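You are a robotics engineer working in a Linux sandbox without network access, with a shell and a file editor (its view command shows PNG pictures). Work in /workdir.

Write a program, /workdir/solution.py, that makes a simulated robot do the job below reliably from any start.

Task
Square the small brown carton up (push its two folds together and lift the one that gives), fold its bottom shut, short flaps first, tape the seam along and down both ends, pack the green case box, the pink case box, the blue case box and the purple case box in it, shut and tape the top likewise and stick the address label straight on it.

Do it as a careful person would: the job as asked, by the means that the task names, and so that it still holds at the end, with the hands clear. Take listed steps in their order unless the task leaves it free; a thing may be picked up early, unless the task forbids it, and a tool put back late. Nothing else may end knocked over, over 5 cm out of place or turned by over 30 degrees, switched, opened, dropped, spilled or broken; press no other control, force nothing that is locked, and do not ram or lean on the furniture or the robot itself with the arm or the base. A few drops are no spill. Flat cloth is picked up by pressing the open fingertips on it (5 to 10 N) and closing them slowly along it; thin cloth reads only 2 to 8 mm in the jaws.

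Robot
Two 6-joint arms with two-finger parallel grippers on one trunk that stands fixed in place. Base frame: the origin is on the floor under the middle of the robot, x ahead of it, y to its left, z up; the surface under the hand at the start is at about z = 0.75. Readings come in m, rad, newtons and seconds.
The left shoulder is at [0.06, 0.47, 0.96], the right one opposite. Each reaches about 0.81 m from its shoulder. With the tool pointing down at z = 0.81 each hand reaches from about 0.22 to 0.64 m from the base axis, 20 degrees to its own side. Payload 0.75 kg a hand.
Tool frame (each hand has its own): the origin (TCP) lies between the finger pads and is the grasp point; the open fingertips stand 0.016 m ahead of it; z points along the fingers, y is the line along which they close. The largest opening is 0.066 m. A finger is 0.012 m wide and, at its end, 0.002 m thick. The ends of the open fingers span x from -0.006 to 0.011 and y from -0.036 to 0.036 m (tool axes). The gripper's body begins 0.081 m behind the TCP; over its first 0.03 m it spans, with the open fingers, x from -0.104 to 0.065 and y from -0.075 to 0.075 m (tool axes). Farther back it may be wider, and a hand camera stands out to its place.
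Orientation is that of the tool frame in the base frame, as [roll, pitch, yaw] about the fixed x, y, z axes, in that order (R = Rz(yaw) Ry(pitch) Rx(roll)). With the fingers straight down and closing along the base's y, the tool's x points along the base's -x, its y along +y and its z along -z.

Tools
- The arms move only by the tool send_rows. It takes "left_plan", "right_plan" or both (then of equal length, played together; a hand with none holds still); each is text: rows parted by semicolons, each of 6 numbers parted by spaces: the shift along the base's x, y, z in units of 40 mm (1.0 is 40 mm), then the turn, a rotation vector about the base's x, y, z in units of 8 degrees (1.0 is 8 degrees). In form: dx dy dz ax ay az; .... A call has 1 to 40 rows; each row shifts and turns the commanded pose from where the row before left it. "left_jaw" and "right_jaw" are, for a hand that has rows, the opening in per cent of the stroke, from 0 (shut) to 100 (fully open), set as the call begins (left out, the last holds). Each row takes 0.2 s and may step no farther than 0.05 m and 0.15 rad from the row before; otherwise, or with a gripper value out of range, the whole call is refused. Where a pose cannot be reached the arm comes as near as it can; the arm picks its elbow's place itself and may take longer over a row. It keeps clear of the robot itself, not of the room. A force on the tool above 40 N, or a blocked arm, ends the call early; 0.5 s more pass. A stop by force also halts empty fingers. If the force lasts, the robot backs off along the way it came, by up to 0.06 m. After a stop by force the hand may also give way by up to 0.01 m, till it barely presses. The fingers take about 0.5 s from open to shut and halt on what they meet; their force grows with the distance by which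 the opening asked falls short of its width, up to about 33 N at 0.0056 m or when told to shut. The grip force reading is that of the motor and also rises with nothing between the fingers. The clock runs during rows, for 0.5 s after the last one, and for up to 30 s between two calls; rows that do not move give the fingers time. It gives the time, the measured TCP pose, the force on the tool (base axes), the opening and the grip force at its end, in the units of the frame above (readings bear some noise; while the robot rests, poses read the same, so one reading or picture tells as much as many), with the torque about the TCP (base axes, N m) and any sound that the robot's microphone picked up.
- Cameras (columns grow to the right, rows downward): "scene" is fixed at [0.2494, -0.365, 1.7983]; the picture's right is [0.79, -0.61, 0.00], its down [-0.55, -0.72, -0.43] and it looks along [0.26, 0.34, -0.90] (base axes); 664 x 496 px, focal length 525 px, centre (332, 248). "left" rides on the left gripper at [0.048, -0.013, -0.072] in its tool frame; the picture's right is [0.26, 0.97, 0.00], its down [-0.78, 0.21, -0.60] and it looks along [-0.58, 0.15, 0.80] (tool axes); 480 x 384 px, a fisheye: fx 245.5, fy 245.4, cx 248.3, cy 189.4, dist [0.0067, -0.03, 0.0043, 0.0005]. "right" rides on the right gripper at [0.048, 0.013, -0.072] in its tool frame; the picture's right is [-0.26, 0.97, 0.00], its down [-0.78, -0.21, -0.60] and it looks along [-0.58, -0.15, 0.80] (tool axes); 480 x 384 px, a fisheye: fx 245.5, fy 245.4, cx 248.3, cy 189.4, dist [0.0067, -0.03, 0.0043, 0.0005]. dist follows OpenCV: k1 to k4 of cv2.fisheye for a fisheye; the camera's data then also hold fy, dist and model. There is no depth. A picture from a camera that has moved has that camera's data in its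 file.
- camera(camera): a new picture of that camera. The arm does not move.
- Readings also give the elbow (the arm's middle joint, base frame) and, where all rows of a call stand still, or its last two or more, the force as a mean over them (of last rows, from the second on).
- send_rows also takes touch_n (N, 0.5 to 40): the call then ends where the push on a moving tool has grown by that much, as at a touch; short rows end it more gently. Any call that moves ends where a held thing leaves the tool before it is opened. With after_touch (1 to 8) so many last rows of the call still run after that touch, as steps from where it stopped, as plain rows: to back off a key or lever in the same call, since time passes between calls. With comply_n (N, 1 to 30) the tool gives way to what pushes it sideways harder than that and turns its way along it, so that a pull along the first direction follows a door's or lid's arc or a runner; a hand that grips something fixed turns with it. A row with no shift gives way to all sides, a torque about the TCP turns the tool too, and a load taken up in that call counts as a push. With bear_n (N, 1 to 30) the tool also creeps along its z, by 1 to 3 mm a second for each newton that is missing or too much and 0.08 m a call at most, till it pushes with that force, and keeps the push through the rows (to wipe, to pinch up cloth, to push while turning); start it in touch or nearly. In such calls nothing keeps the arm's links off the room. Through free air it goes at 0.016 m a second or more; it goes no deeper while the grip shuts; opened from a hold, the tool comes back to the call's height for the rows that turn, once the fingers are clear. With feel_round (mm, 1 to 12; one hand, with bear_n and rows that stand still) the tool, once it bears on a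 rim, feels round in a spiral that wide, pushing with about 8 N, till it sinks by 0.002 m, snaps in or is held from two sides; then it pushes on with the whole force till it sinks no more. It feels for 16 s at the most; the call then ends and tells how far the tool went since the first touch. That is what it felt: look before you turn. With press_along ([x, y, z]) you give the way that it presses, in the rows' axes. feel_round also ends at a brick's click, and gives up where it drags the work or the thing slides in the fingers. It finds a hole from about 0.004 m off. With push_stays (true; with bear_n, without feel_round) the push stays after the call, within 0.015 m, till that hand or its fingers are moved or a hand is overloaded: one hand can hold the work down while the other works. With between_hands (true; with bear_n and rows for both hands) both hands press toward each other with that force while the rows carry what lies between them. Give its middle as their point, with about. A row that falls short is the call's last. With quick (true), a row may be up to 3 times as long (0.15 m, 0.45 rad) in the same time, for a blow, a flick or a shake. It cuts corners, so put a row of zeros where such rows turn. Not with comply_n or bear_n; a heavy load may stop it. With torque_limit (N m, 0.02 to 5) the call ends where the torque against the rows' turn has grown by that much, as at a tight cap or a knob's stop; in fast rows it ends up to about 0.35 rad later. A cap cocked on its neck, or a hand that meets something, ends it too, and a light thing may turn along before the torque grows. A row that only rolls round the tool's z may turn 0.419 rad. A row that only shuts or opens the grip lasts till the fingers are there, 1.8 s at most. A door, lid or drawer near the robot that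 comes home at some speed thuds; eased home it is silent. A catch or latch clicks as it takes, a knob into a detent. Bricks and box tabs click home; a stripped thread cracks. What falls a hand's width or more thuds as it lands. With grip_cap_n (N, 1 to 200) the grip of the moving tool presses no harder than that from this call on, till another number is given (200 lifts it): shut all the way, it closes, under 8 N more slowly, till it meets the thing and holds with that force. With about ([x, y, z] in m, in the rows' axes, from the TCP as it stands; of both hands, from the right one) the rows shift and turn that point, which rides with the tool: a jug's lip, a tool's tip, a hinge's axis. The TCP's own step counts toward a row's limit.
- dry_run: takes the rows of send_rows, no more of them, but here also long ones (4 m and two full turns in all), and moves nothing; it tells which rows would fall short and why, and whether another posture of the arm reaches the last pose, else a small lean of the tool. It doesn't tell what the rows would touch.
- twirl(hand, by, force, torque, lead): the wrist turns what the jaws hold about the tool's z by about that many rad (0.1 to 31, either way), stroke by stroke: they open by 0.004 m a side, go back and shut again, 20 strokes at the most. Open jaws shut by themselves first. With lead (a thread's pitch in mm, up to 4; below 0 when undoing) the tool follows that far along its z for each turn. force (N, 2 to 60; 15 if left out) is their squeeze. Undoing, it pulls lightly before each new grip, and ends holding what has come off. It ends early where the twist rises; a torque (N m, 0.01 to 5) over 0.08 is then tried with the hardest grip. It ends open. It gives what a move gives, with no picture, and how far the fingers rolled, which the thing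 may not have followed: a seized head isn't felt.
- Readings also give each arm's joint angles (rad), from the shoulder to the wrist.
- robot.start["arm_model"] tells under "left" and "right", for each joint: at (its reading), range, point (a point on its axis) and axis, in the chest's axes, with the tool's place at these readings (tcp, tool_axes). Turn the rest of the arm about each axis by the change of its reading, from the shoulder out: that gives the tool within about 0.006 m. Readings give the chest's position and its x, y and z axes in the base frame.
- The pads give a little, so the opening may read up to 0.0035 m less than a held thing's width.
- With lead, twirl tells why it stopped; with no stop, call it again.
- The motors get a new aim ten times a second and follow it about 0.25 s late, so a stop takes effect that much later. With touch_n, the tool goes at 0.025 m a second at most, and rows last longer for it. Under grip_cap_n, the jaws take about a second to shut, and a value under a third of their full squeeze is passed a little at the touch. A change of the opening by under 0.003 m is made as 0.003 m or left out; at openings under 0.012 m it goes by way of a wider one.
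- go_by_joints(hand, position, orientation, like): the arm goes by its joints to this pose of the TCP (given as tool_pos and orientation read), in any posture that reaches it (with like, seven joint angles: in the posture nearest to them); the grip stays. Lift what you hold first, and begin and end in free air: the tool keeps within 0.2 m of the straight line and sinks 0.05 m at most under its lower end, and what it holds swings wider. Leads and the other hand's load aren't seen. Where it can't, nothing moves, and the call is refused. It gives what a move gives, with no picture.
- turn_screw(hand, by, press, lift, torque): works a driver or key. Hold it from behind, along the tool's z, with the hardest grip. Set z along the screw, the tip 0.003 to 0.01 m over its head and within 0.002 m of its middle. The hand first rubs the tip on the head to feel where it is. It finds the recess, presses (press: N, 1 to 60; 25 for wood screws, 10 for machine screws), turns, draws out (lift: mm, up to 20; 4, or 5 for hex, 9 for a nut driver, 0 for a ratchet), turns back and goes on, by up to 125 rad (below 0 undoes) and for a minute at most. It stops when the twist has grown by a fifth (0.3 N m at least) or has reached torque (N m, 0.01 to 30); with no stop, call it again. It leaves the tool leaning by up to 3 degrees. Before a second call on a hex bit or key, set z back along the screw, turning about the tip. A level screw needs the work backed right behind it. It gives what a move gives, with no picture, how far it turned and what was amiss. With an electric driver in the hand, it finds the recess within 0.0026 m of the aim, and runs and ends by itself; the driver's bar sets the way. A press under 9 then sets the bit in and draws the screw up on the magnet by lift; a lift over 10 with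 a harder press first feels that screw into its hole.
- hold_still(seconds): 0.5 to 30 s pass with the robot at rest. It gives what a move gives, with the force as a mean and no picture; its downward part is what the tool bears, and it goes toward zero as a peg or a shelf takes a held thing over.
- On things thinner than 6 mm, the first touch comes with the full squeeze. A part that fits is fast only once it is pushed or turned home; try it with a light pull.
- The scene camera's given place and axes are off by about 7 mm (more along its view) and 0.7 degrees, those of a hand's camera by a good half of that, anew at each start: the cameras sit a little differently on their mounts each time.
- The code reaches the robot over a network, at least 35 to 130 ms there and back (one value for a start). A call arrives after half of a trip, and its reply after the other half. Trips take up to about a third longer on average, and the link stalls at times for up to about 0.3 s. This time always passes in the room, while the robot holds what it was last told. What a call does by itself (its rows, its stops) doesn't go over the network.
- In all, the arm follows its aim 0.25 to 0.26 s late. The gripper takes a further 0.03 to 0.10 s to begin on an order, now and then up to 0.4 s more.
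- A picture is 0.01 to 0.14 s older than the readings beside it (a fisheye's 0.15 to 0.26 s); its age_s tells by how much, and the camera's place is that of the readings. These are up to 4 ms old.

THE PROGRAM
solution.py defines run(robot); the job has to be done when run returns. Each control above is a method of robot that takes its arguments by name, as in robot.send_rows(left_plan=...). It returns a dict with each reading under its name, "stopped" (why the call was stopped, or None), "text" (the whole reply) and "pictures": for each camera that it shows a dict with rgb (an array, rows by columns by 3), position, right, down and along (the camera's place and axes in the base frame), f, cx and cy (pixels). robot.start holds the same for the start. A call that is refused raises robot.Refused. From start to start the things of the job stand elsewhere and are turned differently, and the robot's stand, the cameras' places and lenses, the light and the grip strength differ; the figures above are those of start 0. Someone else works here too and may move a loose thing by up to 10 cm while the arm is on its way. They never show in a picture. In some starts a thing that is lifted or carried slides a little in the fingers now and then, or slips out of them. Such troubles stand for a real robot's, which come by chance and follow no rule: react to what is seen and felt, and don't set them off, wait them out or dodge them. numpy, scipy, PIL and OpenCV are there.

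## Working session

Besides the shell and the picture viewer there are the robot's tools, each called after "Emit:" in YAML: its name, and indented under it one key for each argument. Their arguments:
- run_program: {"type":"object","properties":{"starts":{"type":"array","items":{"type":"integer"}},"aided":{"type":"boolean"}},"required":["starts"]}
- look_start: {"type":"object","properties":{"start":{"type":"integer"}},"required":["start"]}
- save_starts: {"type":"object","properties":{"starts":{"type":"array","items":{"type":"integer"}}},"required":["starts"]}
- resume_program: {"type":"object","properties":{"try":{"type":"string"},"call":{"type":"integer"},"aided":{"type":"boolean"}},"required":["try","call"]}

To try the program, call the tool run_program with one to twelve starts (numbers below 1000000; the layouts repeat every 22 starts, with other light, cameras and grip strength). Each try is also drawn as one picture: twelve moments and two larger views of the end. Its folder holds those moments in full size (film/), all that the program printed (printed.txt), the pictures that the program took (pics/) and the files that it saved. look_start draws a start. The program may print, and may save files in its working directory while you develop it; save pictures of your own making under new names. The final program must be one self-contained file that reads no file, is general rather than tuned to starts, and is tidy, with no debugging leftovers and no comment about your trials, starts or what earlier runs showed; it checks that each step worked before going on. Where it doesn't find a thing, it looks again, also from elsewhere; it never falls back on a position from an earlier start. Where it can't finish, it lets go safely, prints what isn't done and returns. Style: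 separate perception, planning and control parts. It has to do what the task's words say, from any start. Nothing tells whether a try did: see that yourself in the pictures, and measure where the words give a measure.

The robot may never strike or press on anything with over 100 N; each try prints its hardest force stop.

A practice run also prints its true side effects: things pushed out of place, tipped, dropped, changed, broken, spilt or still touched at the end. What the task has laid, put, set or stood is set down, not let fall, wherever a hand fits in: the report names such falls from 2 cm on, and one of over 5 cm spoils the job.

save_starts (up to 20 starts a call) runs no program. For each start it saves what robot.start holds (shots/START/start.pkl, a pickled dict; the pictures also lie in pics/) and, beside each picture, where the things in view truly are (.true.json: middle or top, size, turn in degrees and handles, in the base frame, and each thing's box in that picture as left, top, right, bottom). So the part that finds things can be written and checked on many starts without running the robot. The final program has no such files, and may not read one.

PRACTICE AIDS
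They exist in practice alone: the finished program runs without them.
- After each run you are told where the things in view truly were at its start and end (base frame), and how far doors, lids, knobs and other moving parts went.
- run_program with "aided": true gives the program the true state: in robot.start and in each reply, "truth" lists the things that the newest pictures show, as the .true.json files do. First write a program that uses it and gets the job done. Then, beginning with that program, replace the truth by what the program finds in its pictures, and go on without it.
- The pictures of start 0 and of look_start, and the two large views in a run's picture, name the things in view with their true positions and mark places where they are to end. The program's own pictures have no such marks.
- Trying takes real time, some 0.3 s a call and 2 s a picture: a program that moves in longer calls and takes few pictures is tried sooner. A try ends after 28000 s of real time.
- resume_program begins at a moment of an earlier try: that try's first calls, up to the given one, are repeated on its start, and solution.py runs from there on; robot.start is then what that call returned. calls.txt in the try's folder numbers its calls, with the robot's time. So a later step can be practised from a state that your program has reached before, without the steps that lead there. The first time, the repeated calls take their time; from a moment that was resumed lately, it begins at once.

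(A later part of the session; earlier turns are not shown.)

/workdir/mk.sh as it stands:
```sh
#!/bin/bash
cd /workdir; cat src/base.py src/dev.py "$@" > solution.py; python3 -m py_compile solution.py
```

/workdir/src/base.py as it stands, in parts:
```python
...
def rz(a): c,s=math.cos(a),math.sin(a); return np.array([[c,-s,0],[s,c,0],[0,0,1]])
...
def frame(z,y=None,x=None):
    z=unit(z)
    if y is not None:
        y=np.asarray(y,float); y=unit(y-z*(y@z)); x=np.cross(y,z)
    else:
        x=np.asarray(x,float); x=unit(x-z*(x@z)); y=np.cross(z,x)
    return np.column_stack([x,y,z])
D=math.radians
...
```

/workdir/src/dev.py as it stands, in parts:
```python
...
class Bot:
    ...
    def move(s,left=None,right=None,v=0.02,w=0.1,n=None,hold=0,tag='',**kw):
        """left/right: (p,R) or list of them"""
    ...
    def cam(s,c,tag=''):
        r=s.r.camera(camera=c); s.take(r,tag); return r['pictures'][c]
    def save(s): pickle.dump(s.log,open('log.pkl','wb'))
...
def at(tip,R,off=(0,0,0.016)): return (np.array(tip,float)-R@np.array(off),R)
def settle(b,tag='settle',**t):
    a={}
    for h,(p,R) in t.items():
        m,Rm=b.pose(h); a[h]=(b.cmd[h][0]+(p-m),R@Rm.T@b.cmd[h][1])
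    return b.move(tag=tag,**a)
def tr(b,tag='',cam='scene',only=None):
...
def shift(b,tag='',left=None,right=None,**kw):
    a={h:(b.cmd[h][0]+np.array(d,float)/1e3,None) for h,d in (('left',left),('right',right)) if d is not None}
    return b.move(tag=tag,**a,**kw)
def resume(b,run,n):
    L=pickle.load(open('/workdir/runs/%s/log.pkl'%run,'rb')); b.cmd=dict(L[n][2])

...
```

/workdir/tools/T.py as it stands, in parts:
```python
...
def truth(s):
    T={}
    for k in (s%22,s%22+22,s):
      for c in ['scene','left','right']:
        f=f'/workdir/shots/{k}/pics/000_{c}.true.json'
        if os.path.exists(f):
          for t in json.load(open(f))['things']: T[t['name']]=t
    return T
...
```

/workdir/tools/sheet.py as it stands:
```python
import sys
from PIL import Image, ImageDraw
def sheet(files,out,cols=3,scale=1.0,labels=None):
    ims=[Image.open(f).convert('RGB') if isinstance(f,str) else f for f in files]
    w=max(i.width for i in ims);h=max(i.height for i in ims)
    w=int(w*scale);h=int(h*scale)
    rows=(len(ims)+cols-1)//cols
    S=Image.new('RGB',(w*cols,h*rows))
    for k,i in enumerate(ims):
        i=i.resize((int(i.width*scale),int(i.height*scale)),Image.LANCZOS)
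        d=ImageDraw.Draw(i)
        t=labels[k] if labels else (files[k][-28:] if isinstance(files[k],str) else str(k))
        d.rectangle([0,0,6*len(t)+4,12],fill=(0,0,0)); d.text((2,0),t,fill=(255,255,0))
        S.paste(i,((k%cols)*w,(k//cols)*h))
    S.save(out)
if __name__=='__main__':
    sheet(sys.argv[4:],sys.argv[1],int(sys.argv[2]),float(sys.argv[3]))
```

View /workdir/view/a.png

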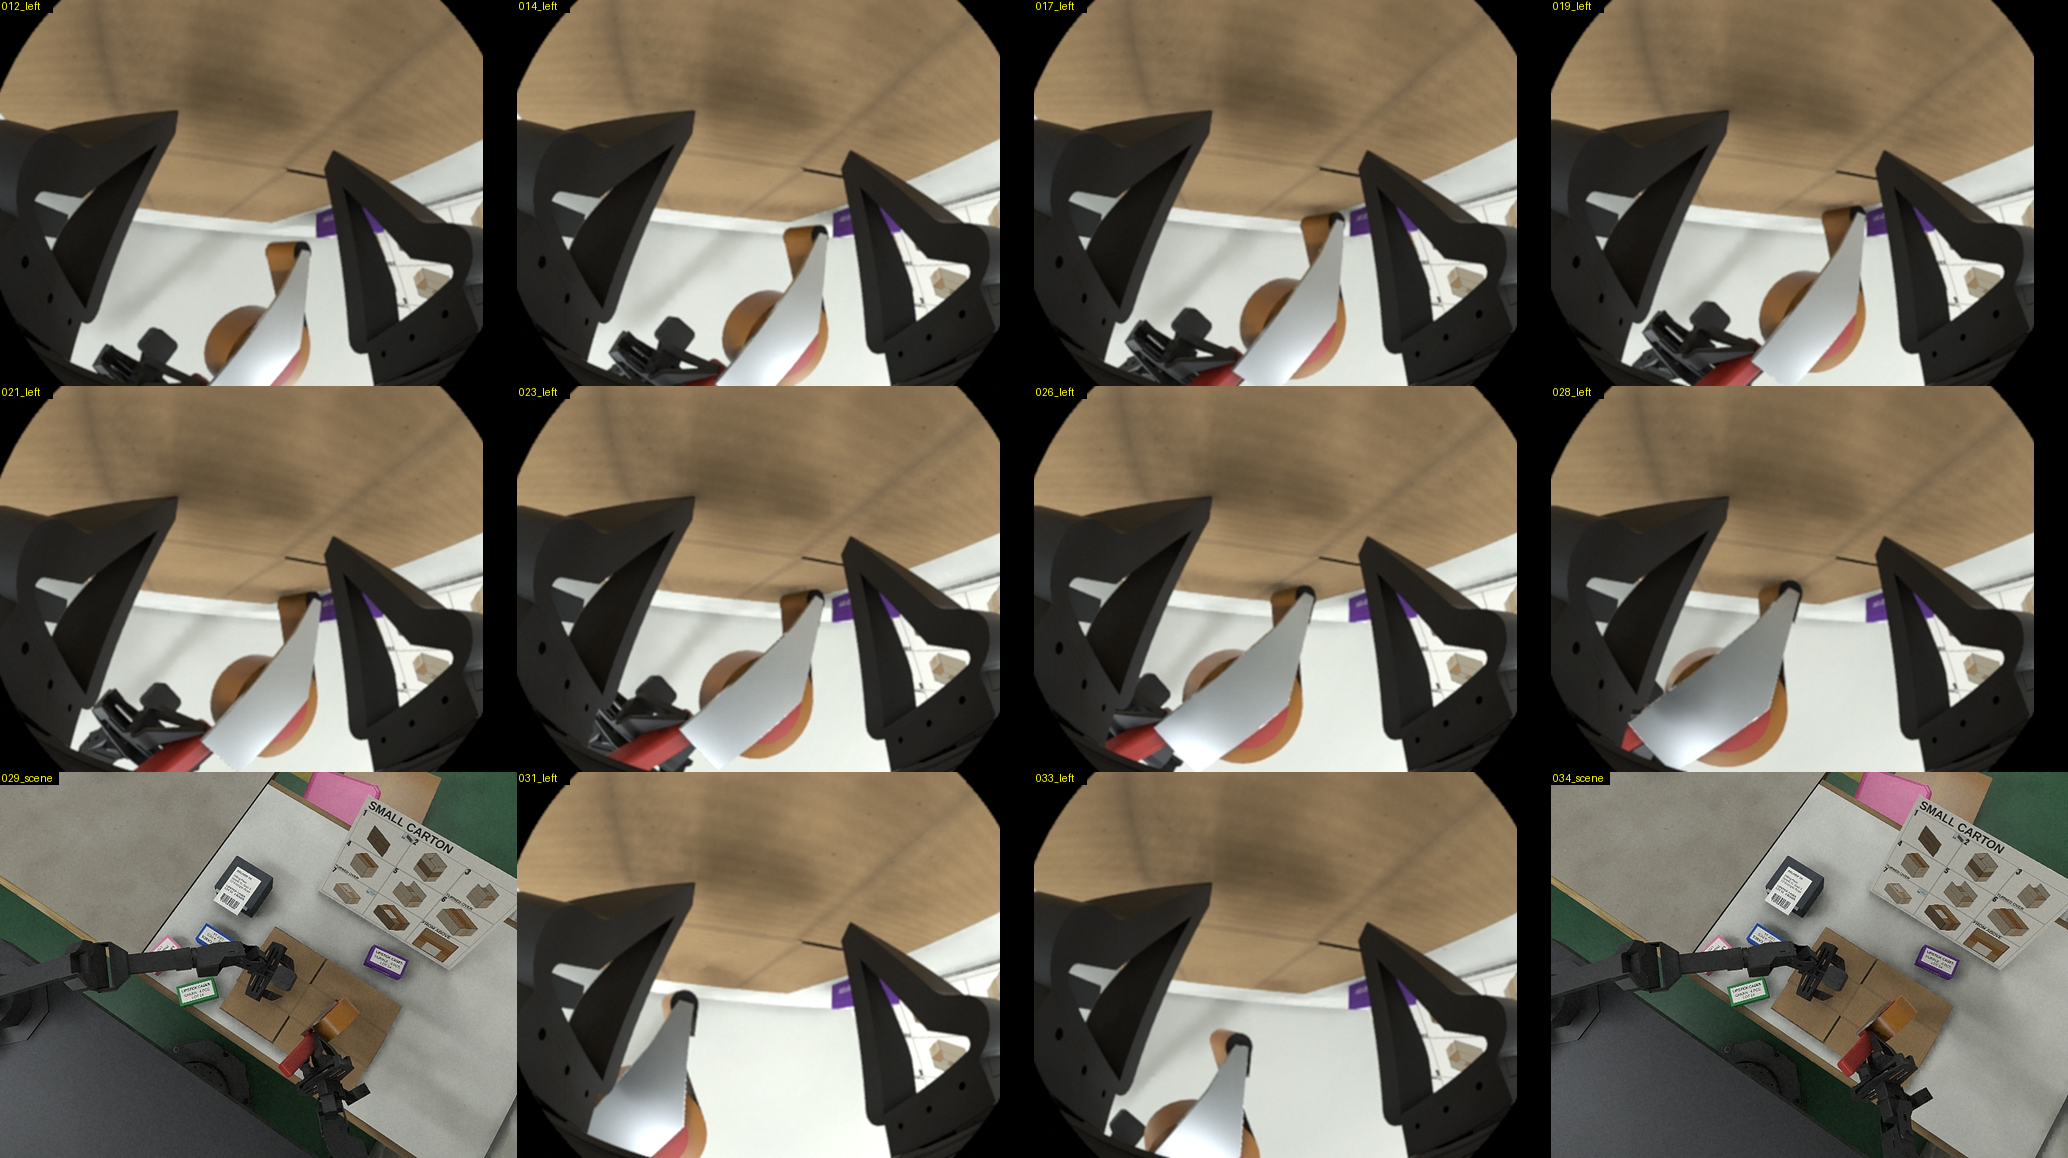

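```bash
cd /workdir; python3 -c "
from PIL import Image
import sys; sys.path.insert(0,'tools')
from sheet import sheet
p='runs/010_start1/pics/'
a=Image.open(p+'029_scene.png').crop((370,220,550,380)).resize((720,640),Image.BICUBIC)
b=Image.open(p+'028_left.png').rotate(180).crop((130,110,310,250)).resize((720,560),Image.BICUBIC)
sheet([a,b],'view/a.png',2,1)
"
```

```text
(no output)
```

View /workdir/view/a.png

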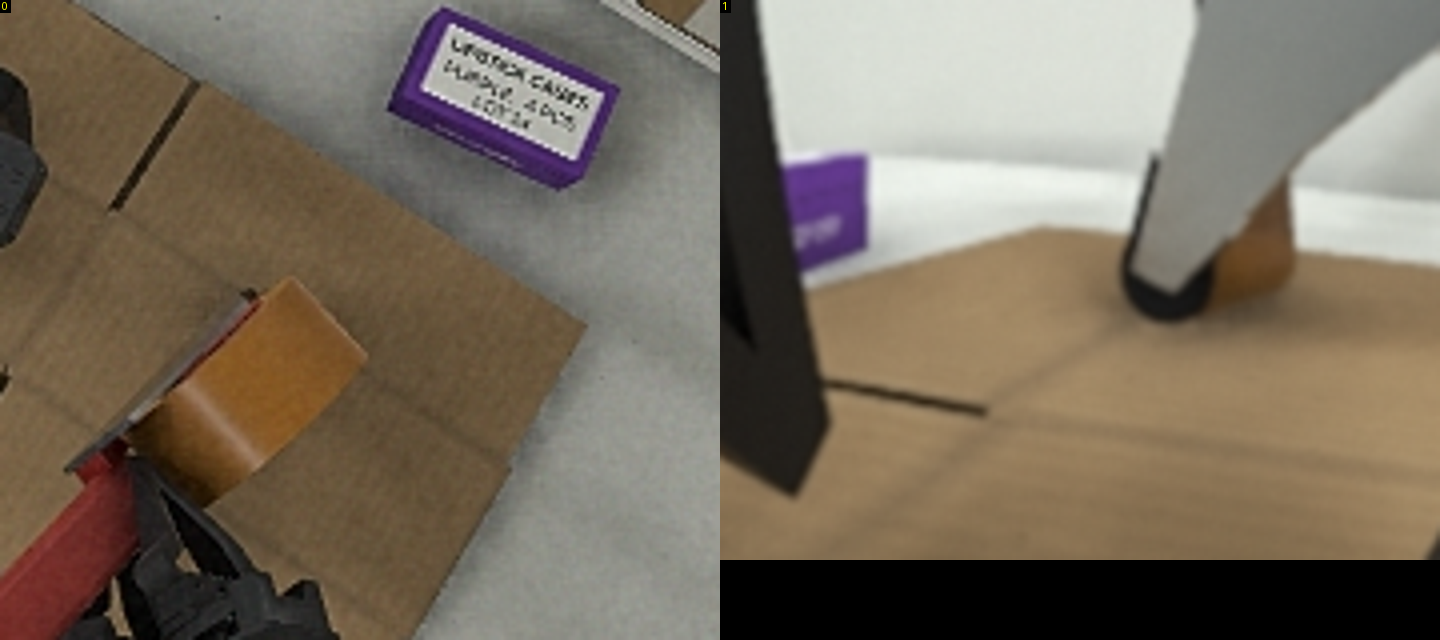

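```bash
cd /workdir
cat >> src/dev.py <<'EOF'
def carton(b,cam='scene',tag=''):
    tr(b,tag,cam); t=b.truth['small brown carton inside']; R=rz(D(t['yaw']+90))
    return np.array(t['top'])+R@[0.045,0,0]-[0,0,0.088],R
EOF
cat > exp/e7.py <<'EOF'
def run(robot):
    b=Bot(robot); resume(b,'006_start1',14)
    shift(b,'_',[0,8,0],[0,-80,-10],n=10)
    o,C=carton(b)
    P=lambda x,y,z:o+C@np.array([x,y,z])
    def corner(th,lean,push=0,dz=0):
        R=C@frame([0,math.sin(D(lean)),-math.cos(D(lean))],y=[0,1,0])
        c=P(0,-0.12-0.17*math.cos(D(th))-0.003,0.007+0.17*math.sin(D(th))+dz)
        return (c+R[:,2]*(0.004+push),R)
    b.move(right=corner(43,65,-0.045),right_jaw=60,tag='_')
    b.move(right=corner(43,65,0.012),v=0.012,tag='on'); tr(b)
    b.move(right=[corner(55,60,0.012),corner(65,55,0.012),corner(74,50,0.012)],v=0.012,tag='74'); o,C=carton(b)
    b.move(right=corner(76,48,0.012,-0.022),v=0.012,tag='press'); tr(b)
    shift(b,'_',[0,35,50],None,n=5); tr(b)
    b.move(right=corner(90,45,0.012,-0.022),v=0.008,tag='90'); o,C=carton(b)
    def flap(a,r=0.06):
        R=C@frame([0.65,-0.7,-0.3],x=[0,0,-1])
        return at(P(-0.047-r*math.cos(D(a))-0.003*math.sin(D(a)),0.12+0.006*math.cos(D(a))-r*math.sin(D(a)),0.095),R)
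    t=flap(-20); b.move(left=(b.cmd['left'][0]+[0,0.02,0.08],None),tag='_'); b.move(left=t,tag='f'); settle(b,left=t)
    for a in [(10,30),(50,70),(90,),(110,)]:
        b.move(left=[flap(x) for x in a],v=0.01,tag='f%d'%a[-1]); tr(b)
    b.cam('left')
    b.move(left=[flap(70),flap(30),flap(30,0.12)],v=0.015,tag='rel'); tr(b); b.cam('left')
    b.move(right=[corner(85,45,0),corner(80,45,-0.08)],v=0.01,tag='relR'); tr(b); b.cam('left')
    b.save()
EOF
./mk.sh exp/e7.py
```

```text
(no output)
```

Emit:
resume_program:
  try: "006_start1"
  call: 53
  aided: true

```text
start 1: the program ran to its end; ended at 82 s after 31 calls; force stops 0; side effects: none; picture: runs/011_start1/film.png
truly, at the start (base frame, m): green case box middle [0.346, 0.102, 0.769], turned -41.0 degrees; small brown carton inside top [0.435, -0.085, 0.838], turned -90.0 degrees; pink case box middle [0.376, 0.24, 0.769], turned 170.0 degrees; blue case box middle [0.487, 0.139, 0.769], turned 90.0 degrees; purple case box middle [0.692, -0.273, 0.769], turned -83.0 degrees; address label middle [0.625, 0.16, 0.825], turned -90.0 degrees; small brown carton back bottom flap middle [0.386, -0.255, 0.762], turned to 0.0 degrees (shut 90.0, open 0.0); small brown carton front bottom flap middle [0.386, -0.085, 0.752], turned to 0.0 degrees (shut 90.0, open 0.0); small brown carton back wall middle [0.48, -0.255, 0.762], turned to 178.0 degrees (shut 90.0, open 0.0); small brown carton left bottom flap middle [0.39, -0.05, 0.759], turned to 0.0 degrees (shut 90.0, open 0.0); small brown carton left wall middle [0.48, -0.05, 0.759], turned to 2.0 degrees (shut 90.0, open 0.0); small brown carton back top flap middle [0.574, -0.255, 0.762], turned to 0.0 degrees (shut 90.0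, open 0.0); small brown carton front top flap middle [0.574, -0.085, 0.752], turned to 0.0 degrees (shut 90.0, open 0.0); small brown carton left top flap middle [0.57, -0.05, 0.759], turned to 0.0 degrees (shut 90.0, open 0.0); red tape gun middle [0.499, -0.503, 0.779], turned 5.0 degrees; label feeder middle [0.651, 0.16, 0.787], turned -90.0 degrees
truly, at the end (base frame, m): small brown carton middle [0.504, -0.117, 0.752], turned -93.0 degrees; green case box middle [0.346, 0.102, 0.769], turned -41.0 degrees; small brown carton inside top [0.459, -0.115, 0.838], turned -93.0 degrees; pink case box middle [0.376, 0.24, 0.769], turned 170.0 degrees; blue case box middle [0.485, 0.149, 0.769], turned 92.0 degrees; purple case box middle [0.692, -0.273, 0.769], turned -83.0 degrees; address label middle [0.625, 0.16, 0.825], turned -90.0 degrees; small brown carton left bottom flap middle [0.416, -0.076, 0.773], turned to -0.0 degrees (shut 90.0, open 0.0); small brown carton front bottom flap middle [0.41, -0.113, 0.752], turned to 0.0 degrees (shut 90.0, open 0.0); small brown carton left wall middle [0.506, -0.08, 0.773], turned to 11.9 degrees (shut 90.0, open 0.0); small brown carton back wall middle [0.496, -0.283, 0.791], turned to 168.1 degrees (shut 90.0, open 0.0); small brown carton back top flap middle [0.59, -0.288, 0.791], turned to 0.0 degrees (shut 90.0, open 0.0); small brown carton back bottom flap middle [0.402, -0.279, 0.791], turned to 0.0 degrees (shut 90.0, open 0.0); small brown carton right bottom flap middle [0.404, -0.316, 0.769], turned to -0.1 degrees (shut 90.0, open 0.0); small brown carton left top flap middle [0.596, -0.084, 0.773], turned to -0.0 degrees (shut 90.0, open 0.0); red tape gun middle [0.499, -0.503, 0.779], turned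 5.0 degrees
truly, parts that move: small brown carton back bottom flap turns from 90 (shut) to 0 (open) degrees: 0 at the start, 0 to 0 on the way, 0 at the end; small brown carton front bottom flap turns from 90 (shut) to 0 (open) degrees: 0 at the start, 0 to 0 on the way, 0 at the end; small brown carton back wall turns from 90 (shut) to 0 (open) degrees: 178 at the start, 117.5 to 178 on the way, 168.1 at the end; small brown carton left bottom flap turns from 90 (shut) to 0 (open) degrees: 0 at the start, 0 to 0 on the way, -0 at the end; small brown carton left wall turns from 90 (shut) to 0 (open) degrees: 2 at the start, 2 to 62.5 on the way, 11.9 at the end; small brown carton back top flap turns from 90 (shut) to 0 (open) degrees: 0 at the start, 0 to 0 on the way, 0 at the end; small brown carton front top flap turns from 90 (shut) to 0 (open) degrees: 0 at the start, 0 to 0 on the way, -0 at the end; small brown carton left top flap turns from 90 (shut) to 0 (open) degrees: 0 at the start, 0 to 0 on the way, -0 at the end
  T  C [0.504, -0.117, 0.752] y-93 t0; gun [0.499, -0.503, 0.779] y5 t0; in [0.459, -0.115, 0.838] y-93; lewa 11; riwa 11
on     #4 t57 | R 495 -352 873 e(3 -2 7) r(-2 0 0) F(3 -1 4) g40.0 
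  T  C [0.504, -0.117, 0.752] y-93 t0; in [0.459, -0.115, 0.838] y-93; lewa 11; riwa 11
74     #6 t60 | R 495 -276 896 e(-1 -1 -14) r(-2 3 0) F(-2 -1 -4) g40.0 
  T  C [0.504, -0.117, 0.752] y-93 t0; in [0.459, -0.115, 0.838] y-93; lewa 11; riwa 11
press  #8 t61 | R 499 -271 893 e(3 -1 3) r(-1 1 0) F(-1 -1 1) g40.0 
  T  C [0.504, -0.117, 0.752] y-93 t0; in [0.459, -0.115, 0.838] y-93; lewa 11; riwa 11
  T  C [0.504, -0.117, 0.752] y-93 t0; in [0.459, -0.115, 0.838] y-93; lewa 11; riwa 11
90     #12 t64 | R 498 -232 896 e(0 -3 2) r(-1 1 0) F(-10 -3 2) g40.0 
  T  C [0.504, -0.117, 0.752] y-93 t0; in [0.459, -0.115, 0.838] y-93; lewa 11; riwa 11
f      #15 t69 | L 424 50 869 e(24 4 19) r(12 2 -6) F(4 -2 2) g0.0 
settle #16 t70 | L 422 49 871 e(46 8 40) r(22 4 -11) F(3 -2 4) g0.0 
f30    #17 t71 | L 433 28 879 e(34 34 30) r(20 5 -11) F(-6 7 4) g0.0 
  T  C [0.504, -0.117, 0.752] y-93 t0; in [0.459, -0.115, 0.838] y-93; lewa 11; riwa 11
f70    #19 t73 | L 461 -4 879 e(34 32 29) r(20 5 -11) F(-7 5 4) g0.0 
  T  C [0.504, -0.117, 0.752] y-93 t0; in [0.459, -0.115, 0.838] y-93; lewa 11; riwa 11
f90    #21 t74 | L 480 -10 878 e(33 33 28) r(20 5 -11) F(-8 6 4) g0.0 
  T  C [0.504, -0.117, 0.752] y-93 t0; in [0.459, -0.115, 0.838] y-93; lewa 11; riwa 11
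f110   #23 t75 | L 500 -10 878 e(32 33 28) r(20 5 -11) F(-8 5 4) g0.0 
  T  C [0.504, -0.117, 0.752] y-93 t0; in [0.459, -0.115, 0.838] y-93; lewa 11; riwa 11
rel    #26 t78 | L 383 0 866 e(38 33 16) r(21 6 -11) F(4 -6 -6) g0.0 
  T  C [0.504, -0.117, 0.752] y-93 t0; in [0.459, -0.115, 0.838] y-93; lewa 11; riwa 11
relR   #29 t82 | R 496 -322 964 e(3 1 -14) r(-1 3 0) F(-2 0 -6) g40.0 
  T  C [0.504, -0.117, 0.752] y-93 t0; in [0.459, -0.115, 0.838] y-93; lewa 11; riwa 11
```

```bash
cd /workdir; ls; cat mk.sh; ls exp runs tools; wc -l src/*.py
```

```text
__pycache__
exp
mk.sh
pics
runs
shots
solution.py
src
start0
tools
view
#!/bin/bash
cd /workdir; cat src/base.py src/dev.py "$@" > solution.py; python3 -m py_compile solution.py
exp:
e1.py
e2.py
e3.py
e4.py
e5.py
e6.py
e7.py

runs:
003_start1
004_start1
005_start1
006_start1
007_start1
008_start1
009_start1
010_start1
011_start1

tools:
T.py
pics.py
sheet.py
tab.py
  47 src/base.py
  26 src/cam.py
  90 src/dev.py
 163 total
```

```bash
cd /workdir; cat src/base.py src/dev.py src/cam.py; cat exp/e7.py
```

```text
import math
import numpy as np
import cv2
from scipy.spatial.transform import Rotation as Rot

def unit(v):
    v=np.asarray(v,float); return v/np.linalg.norm(v)
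def rot(axis,a): return Rot.from_rotvec(unit(axis)*a).as_matrix()
def rx(a): c,s=math.cos(a),math.sin(a); return np.array([[1,0,0],[0,c,-s],[0,s,c]])
def ry(a): c,s=math.cos(a),math.sin(a); return np.array([[c,0,s],[0,1,0],[-s,0,c]])
def rz(a): c,s=math.cos(a),math.sin(a); return np.array([[c,-s,0],[s,c,0],[0,0,1]])
def rotvec(R): return Rot.from_matrix(R).as_rotvec()
def frame(z,y=None,x=None):
    z=unit(z)
    if y is not None:
        y=np.asarray(y,float); y=unit(y-z*(y@z)); x=np.cross(y,z)
    else:
        x=np.asarray(x,float); x=unit(x-z*(x@z)); y=np.cross(z,x)
    return np.column_stack([x,y,z])
D=math.radians
SIDE={'left':1,'right':-1}
LINK_TO_TOOL=np.array([[0,0,1],[0,1,0],[-1,0,0.]])
QMIN=np.array([-3.054,-1.815,0.035,-3.054,-1.832,-3.054]);QMAX=np.array([3.054,1.2217,3.106,3.054,2.199,3.054])
def shoulder(h): return np.array([0.06,0.47*SIDE[h],0.96])
def fk(h,q,full=False):
    s=-SIDE[h]
    R1=rz(s*q[0]); R2=R1@ry(q[1]); e=shoulder(h)+R2@[0.06,0,0.3]
    R3=R2@ry(q[2]-math.pi/2); w=e+R3[:,0]*0.3
    R4=R3@rx(s*q[3]); R5=R4@ry(q[4]); R6=R5@rx(s*q[5]); p=w+R6[:,0]*0.2
    if full:
        return p,R6@LINK_TO_TOOL,[shoulder(h),shoulder(h),e,w,w,w],[s*R1[:,2],R1[:,1],R1[:,1],s*R3[:,0],R4[:,1],s*R5[:,0]]
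    return p,R6@LINK_TO_TOOL
def wrap(a): return (a+math.pi)%(2*math.pi)-math.pi
def ik(h,p,R):
    s=-SIDE[h]; w=np.asarray(p)-0.2*R[:,2]-shoulder(h)
    hd=math.atan2(w[1],w[0]); r=math.hypot(w[0],w[1]); d=math.hypot(r,w[2]); a=math.hypot(.06,.3); b=.3
    if d>a+b-1e-6: return []
    el=math.atan2(w[2],r)+math.acos((a*a+d*d-b*b)/(2*a*d))
    q2=math.pi/2-el-math.atan2(.06,.3)
    q3=math.atan2(a*math.sin(el)-w[2],r-a*math.cos(el))+math.pi/2-q2
    M=(rz(hd)@ry(q2+q3-math.pi/2)).T@R@LINK_TO_TOOL.T
    out=[]
    for g in (1,-1):
        q5=g*math.acos(np.clip(M[0,0],-1,1)); q4=math.atan2(g*M[1,0],-g*M[2,0]); q6=math.atan2(g*M[0,1],g*M[0,2])
        q=np.array([s*hd,q2,q3,s*q4,q5,s*q6])
        if (q>=QMIN).all() and (q<=QMAX).all(): out.append(q)
    return out
import json,pickle
from PIL import Image
np.set_printoptions(precision=4,suppress=True,linewidth=160)
class Bot:
    def __init__(s,robot):
        s.r=robot; s.last=robot.start; s.cmd={h:s.pose(h) for h in SIDE}; s.log=[]; s.n=0; s.truth={}
        s.take(robot.start,'start')
    def take(s,r,tag=''):
        if 'left_tool_pos' in r: s.last=r
        t=r.get('truth')
        if t:
            for x in (t['things'] if isinstance(t,dict) else t): s.truth[x['name']]=x
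        s.log.append((tag,{k:v for k,v in r.items()},{h:s.cmd[h] for h in SIDE}))
    def pose(s,h):
        return np.array(s.last[h+'_tool_pos'],float),Rot.from_euler('xyz',s.last[h+'_orientation']).as_matrix()
    def q(s,h): return np.delete(np.array(s.last[h+'_joint angles']),2)
    def move(s,left=None,right=None,v=0.02,w=0.1,n=None,hold=0,tag='',**kw):
        """left/right: (p,R) or list of them"""
        g={h:([t] if isinstance(t,tuple) else t) for h,t in (('left',left),('right',right)) if t is not None}
        K=max(len(t) for t in g.values()) ; rows={h:[] for h in g}; cur={h:s.cmd[h] for h in g}
        for k in range(K):
            st={}
            for h in g:
                p,R=g[h][min(k,len(g[h])-1)]; p=cur[h][0] if p is None else np.array(p,float); R=cur[h][1] if R is None else R
                st[h]=(p-cur[h][0],rotvec(R@cur[h][1].T)); cur[h]=(p,R)
            m=n or max(1,max(math.ceil(max(np.linalg.norm(a)/v,np.linalg.norm(b)/w)-1e-6) for a,b in st.values()))
            for h in g: rows[h]+=[np.r_[st[h][0]/m/0.04,st[h][1]/m/D(8)]]*m
        for h in g: rows[h]+=[np.zeros(6)]*hold
        N=len(rows[h])
        for i in range(0,N,40):
            a={h+'_plan':'; '.join(' '.join('%.5f'%x for x in r) for r in rows[h][i:i+40]) for h in g}
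            r=s.r.send_rows(**a,**kw)
            if r['stopped']: break
        for h in g: s.cmd[h]=cur[h]
        s.take(r,tag)
        if r['stopped']:
            print('  STOP',r['stopped'])
            for h in g: s.cmd[h]=s.pose(h)
        s.show(tag,list(g))
        return r
    def show(s,tag,hs=SIDE):
        if tag.startswith('_'): return
        o='%-6s #%d t%.0f'%(tag,len(s.log)-1,s.last['time_s'])
        I=lambda v:' '.join('%d'%round(x) for x in v)
        for h in hs:
            p,R=s.pose(h)
            o+=' | %s %s e(%s) r(%s) F(%s) g%.1f'%(h[0].upper(),I(p*1e3),I((p-s.cmd[h][0])*1e3),I(np.degrees(rotvec(R@s.cmd[h][1].T))),I(s.last[h+'_contact_force']),s.last[h+'_finger_gap']*1e3)
        print(o,s.last.get('sound',''))
    def cam(s,c,tag=''):
        r=s.r.camera(camera=c); s.take(r,tag); return r['pictures'][c]
    def save(s): pickle.dump(s.log,open('log.pkl','wb'))
DOWN=frame([0,0,-1],y=[0,1,0])
def at(tip,R,off=(0,0,0.016)): return (np.array(tip,float)-R@np.array(off),R)
def settle(b,tag='settle',**t):
    a={}
    for h,(p,R) in t.items():
        m,Rm=b.pose(h); a[h]=(b.cmd[h][0]+(p-m),R@Rm.T@b.cmd[h][1])
    return b.move(tag=tag,**a)
def tr(b,tag='',cam='scene',only=None):
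    r=b.r.camera(camera=cam); b.take(r,tag); out=[]
    for t in r.get('truth',[]):
        n=t['name'].replace('small brown carton','C')
        if n=='C': out.append('C %s y%d t%d'%(t['centre'],t['yaw'],t['tilt']))
        elif n=='C inside': out.append('in %s y%d'%(t['top'],t['yaw']))
        elif 'now' in t: out.append('%s %d'%(''.join(w[:2] for w in n.split()[1:3]),t['now']))
        elif 'gun' in n: out.append('gun %s y%d t%d'%(t['centre'],t['yaw'],t['tilt']))
    print('  T',tag,'; '.join(o for o in sorted(out) if not o.endswith(' 0') and not o.startswith('bawa') and (only is None or o.startswith(only))))

def shift(b,tag='',left=None,right=None,**kw):
    a={h:(b.cmd[h][0]+np.array(d,float)/1e3,None) for h,d in (('left',left),('right',right)) if d is not None}
    return b.move(tag=tag,**a,**kw)
def resume(b,run,n):
    L=pickle.load(open('/workdir/runs/%s/log.pkl'%run,'rb')); b.cmd=dict(L[n][2])

BETA=D(45)
GF=frame([math.sin(BETA),0,-math.cos(BETA)],y=[0,1,0])
def gunpose(roller,s,al):
    s=unit(s); Z=np.array([0,0,1.]); gx=-(math.cos(D(al))*s+math.sin(D(al))*Z); gz=np.cross(Z,s)
    G=np.column_stack([gx,np.cross(gz,gx),gz])
    return (np.array(roller)+G@[-0.18,0.0335,0],G@GF)
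def grabgun(b,c,yaw):
    G=rz(D(yaw)); o=np.array(c)+G@[0.1415,-0.0505,0]
    R=G@frame([math.sin(D(42)),0,-math.cos(D(42))],y=[0,1,0]); p=o+G@[-0.18,0.0335,0.0]
    t=(p-R[:,2]*0.04+[0,0,0.03],R); b.move(right=t,v=0.04,w=0.14,right_jaw=70,tag='_'); settle(b,'_',right=t)
    t=(p,R); b.move(right=t,v=0.015,tag='_'); settle(b,'_',right=t)
    b.move(right=(None,None),n=4,right_jaw=0,tag='grip')
    shift(b,'_',None,[0,0,200],n=10)
def carton(b,cam='scene',tag=''):
    tr(b,tag,cam); t=b.truth['small brown carton inside']; R=rz(D(t['yaw']+90))
    return np.array(t['top'])+R@[0.045,0,0]-[0,0,0.088],R
class View:
    """A picture with its lens and its pose (R: camera axes as columns, t: place)."""
    def __init__(self,pic):
        self.rgb=np.asarray(pic['rgb']); self.t=np.array(pic['position'],float)
        u,_,vt=np.linalg.svd(np.column_stack([pic['right'],pic['down'],pic['along']])); self.R=u@vt
        self.f=np.array([pic['f'],pic.get('fy',pic['f'])]); self.c=np.array([pic['cx'],pic['cy']])-0.5
        self.k=np.array(pic['dist'],float) if pic.get('model')=='fisheye' else None
    def pixel(self,Pc):
        Pc=np.asarray(Pc,float)
        if self.k is None: return Pc[...,:2]/np.maximum(Pc[...,2:],1e-6)*self.f+self.c
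        r=np.maximum(np.hypot(Pc[...,0],Pc[...,1]),1e-9); th=np.minimum(np.arctan2(r,Pc[...,2]),1.7); t2=th*th; k=self.k
        d=th*(1+t2*(k[0]+t2*(k[1]+t2*(k[2]+t2*k[3]))))
        return Pc[...,:2]*(d/r)[...,None]*self.f+self.c
    def project(self,P): return self.pixel((np.asarray(P,float)-self.t)@self.R)
    def ray(self,uv):
        m=(np.asarray(uv,float)-self.c)/self.f
        if self.k is None: d=np.concatenate([m,np.ones_like(m[...,:1])],-1)
        else:
            r=np.maximum(np.hypot(m[...,0],m[...,1]),1e-9); th=r.copy(); k=self.k
            for _ in range(12):
                t2=th*th; th=np.minimum(r/(1+t2*(k[0]+t2*(k[1]+t2*(k[2]+t2*k[3])))),1.7)
            d=np.concatenate([m*(np.sin(th)/r)[...,None],np.cos(th)[...,None]],-1)
        d=d@self.R.T
        return d/np.linalg.norm(d,axis=-1,keepdims=True)
    def on_level(self,uv,z):
        d=self.ray(uv); return self.t+d*((z-self.t[2])/d[...,2])[...,None]
def run(robot):
    b=Bot(robot); resume(b,'006_start1',14)
    shift(b,'_',[0,8,0],[0,-80,-10],n=10)
    o,C=carton(b)
    P=lambda x,y,z:o+C@np.array([x,y,z])
    def corner(th,lean,push=0,dz=0):
        R=C@frame([0,math.sin(D(lean)),-math.cos(D(lean))],y=[0,1,0])
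        c=P(0,-0.12-0.17*math.cos(D(th))-0.003,0.007+0.17*math.sin(D(th))+dz)
        return (c+R[:,2]*(0.004+push),R)
    b.move(right=corner(43,65,-0.045),right_jaw=60,tag='_')
    b.move(right=corner(43,65,0.012),v=0.012,tag='on'); tr(b)
    b.move(right=[corner(55,60,0.012),corner(65,55,0.012),corner(74,50,0.012)],v=0.012,tag='74'); o,C=carton(b)
    b.move(right=corner(76,48,0.012,-0.022),v=0.012,tag='press'); tr(b)
    shift(b,'_',[0,35,50],None,n=5); tr(b)
    b.move(right=corner(90,45,0.012,-0.022),v=0.008,tag='90'); o,C=carton(b)
    def flap(a,r=0.06):
        R=C@frame([0.65,-0.7,-0.3],x=[0,0,-1])
        return at(P(-0.047-r*math.cos(D(a))-0.003*math.sin(D(a)),0.12+0.006*math.cos(D(a))-r*math.sin(D(a)),0.095),R)
    t=flap(-20); b.move(left=(b.cmd['left'][0]+[0,0.02,0.08],None),tag='_'); b.move(left=t,tag='f'); settle(b,left=t)
    for a in [(10,30),(50,70),(90,),(110,)]:
        b.move(left=[flap(x) for x in a],v=0.01,tag='f%d'%a[-1]); tr(b)
    b.cam('left')
    b.move(left=[flap(70),flap(30),flap(30,0.12)],v=0.015,tag='rel'); tr(b); b.cam('left')
    b.move(right=[corner(85,45,0),corner(80,45,-0.08)],v=0.01,tag='relR'); tr(b); b.cam('left')
    b.save()
```

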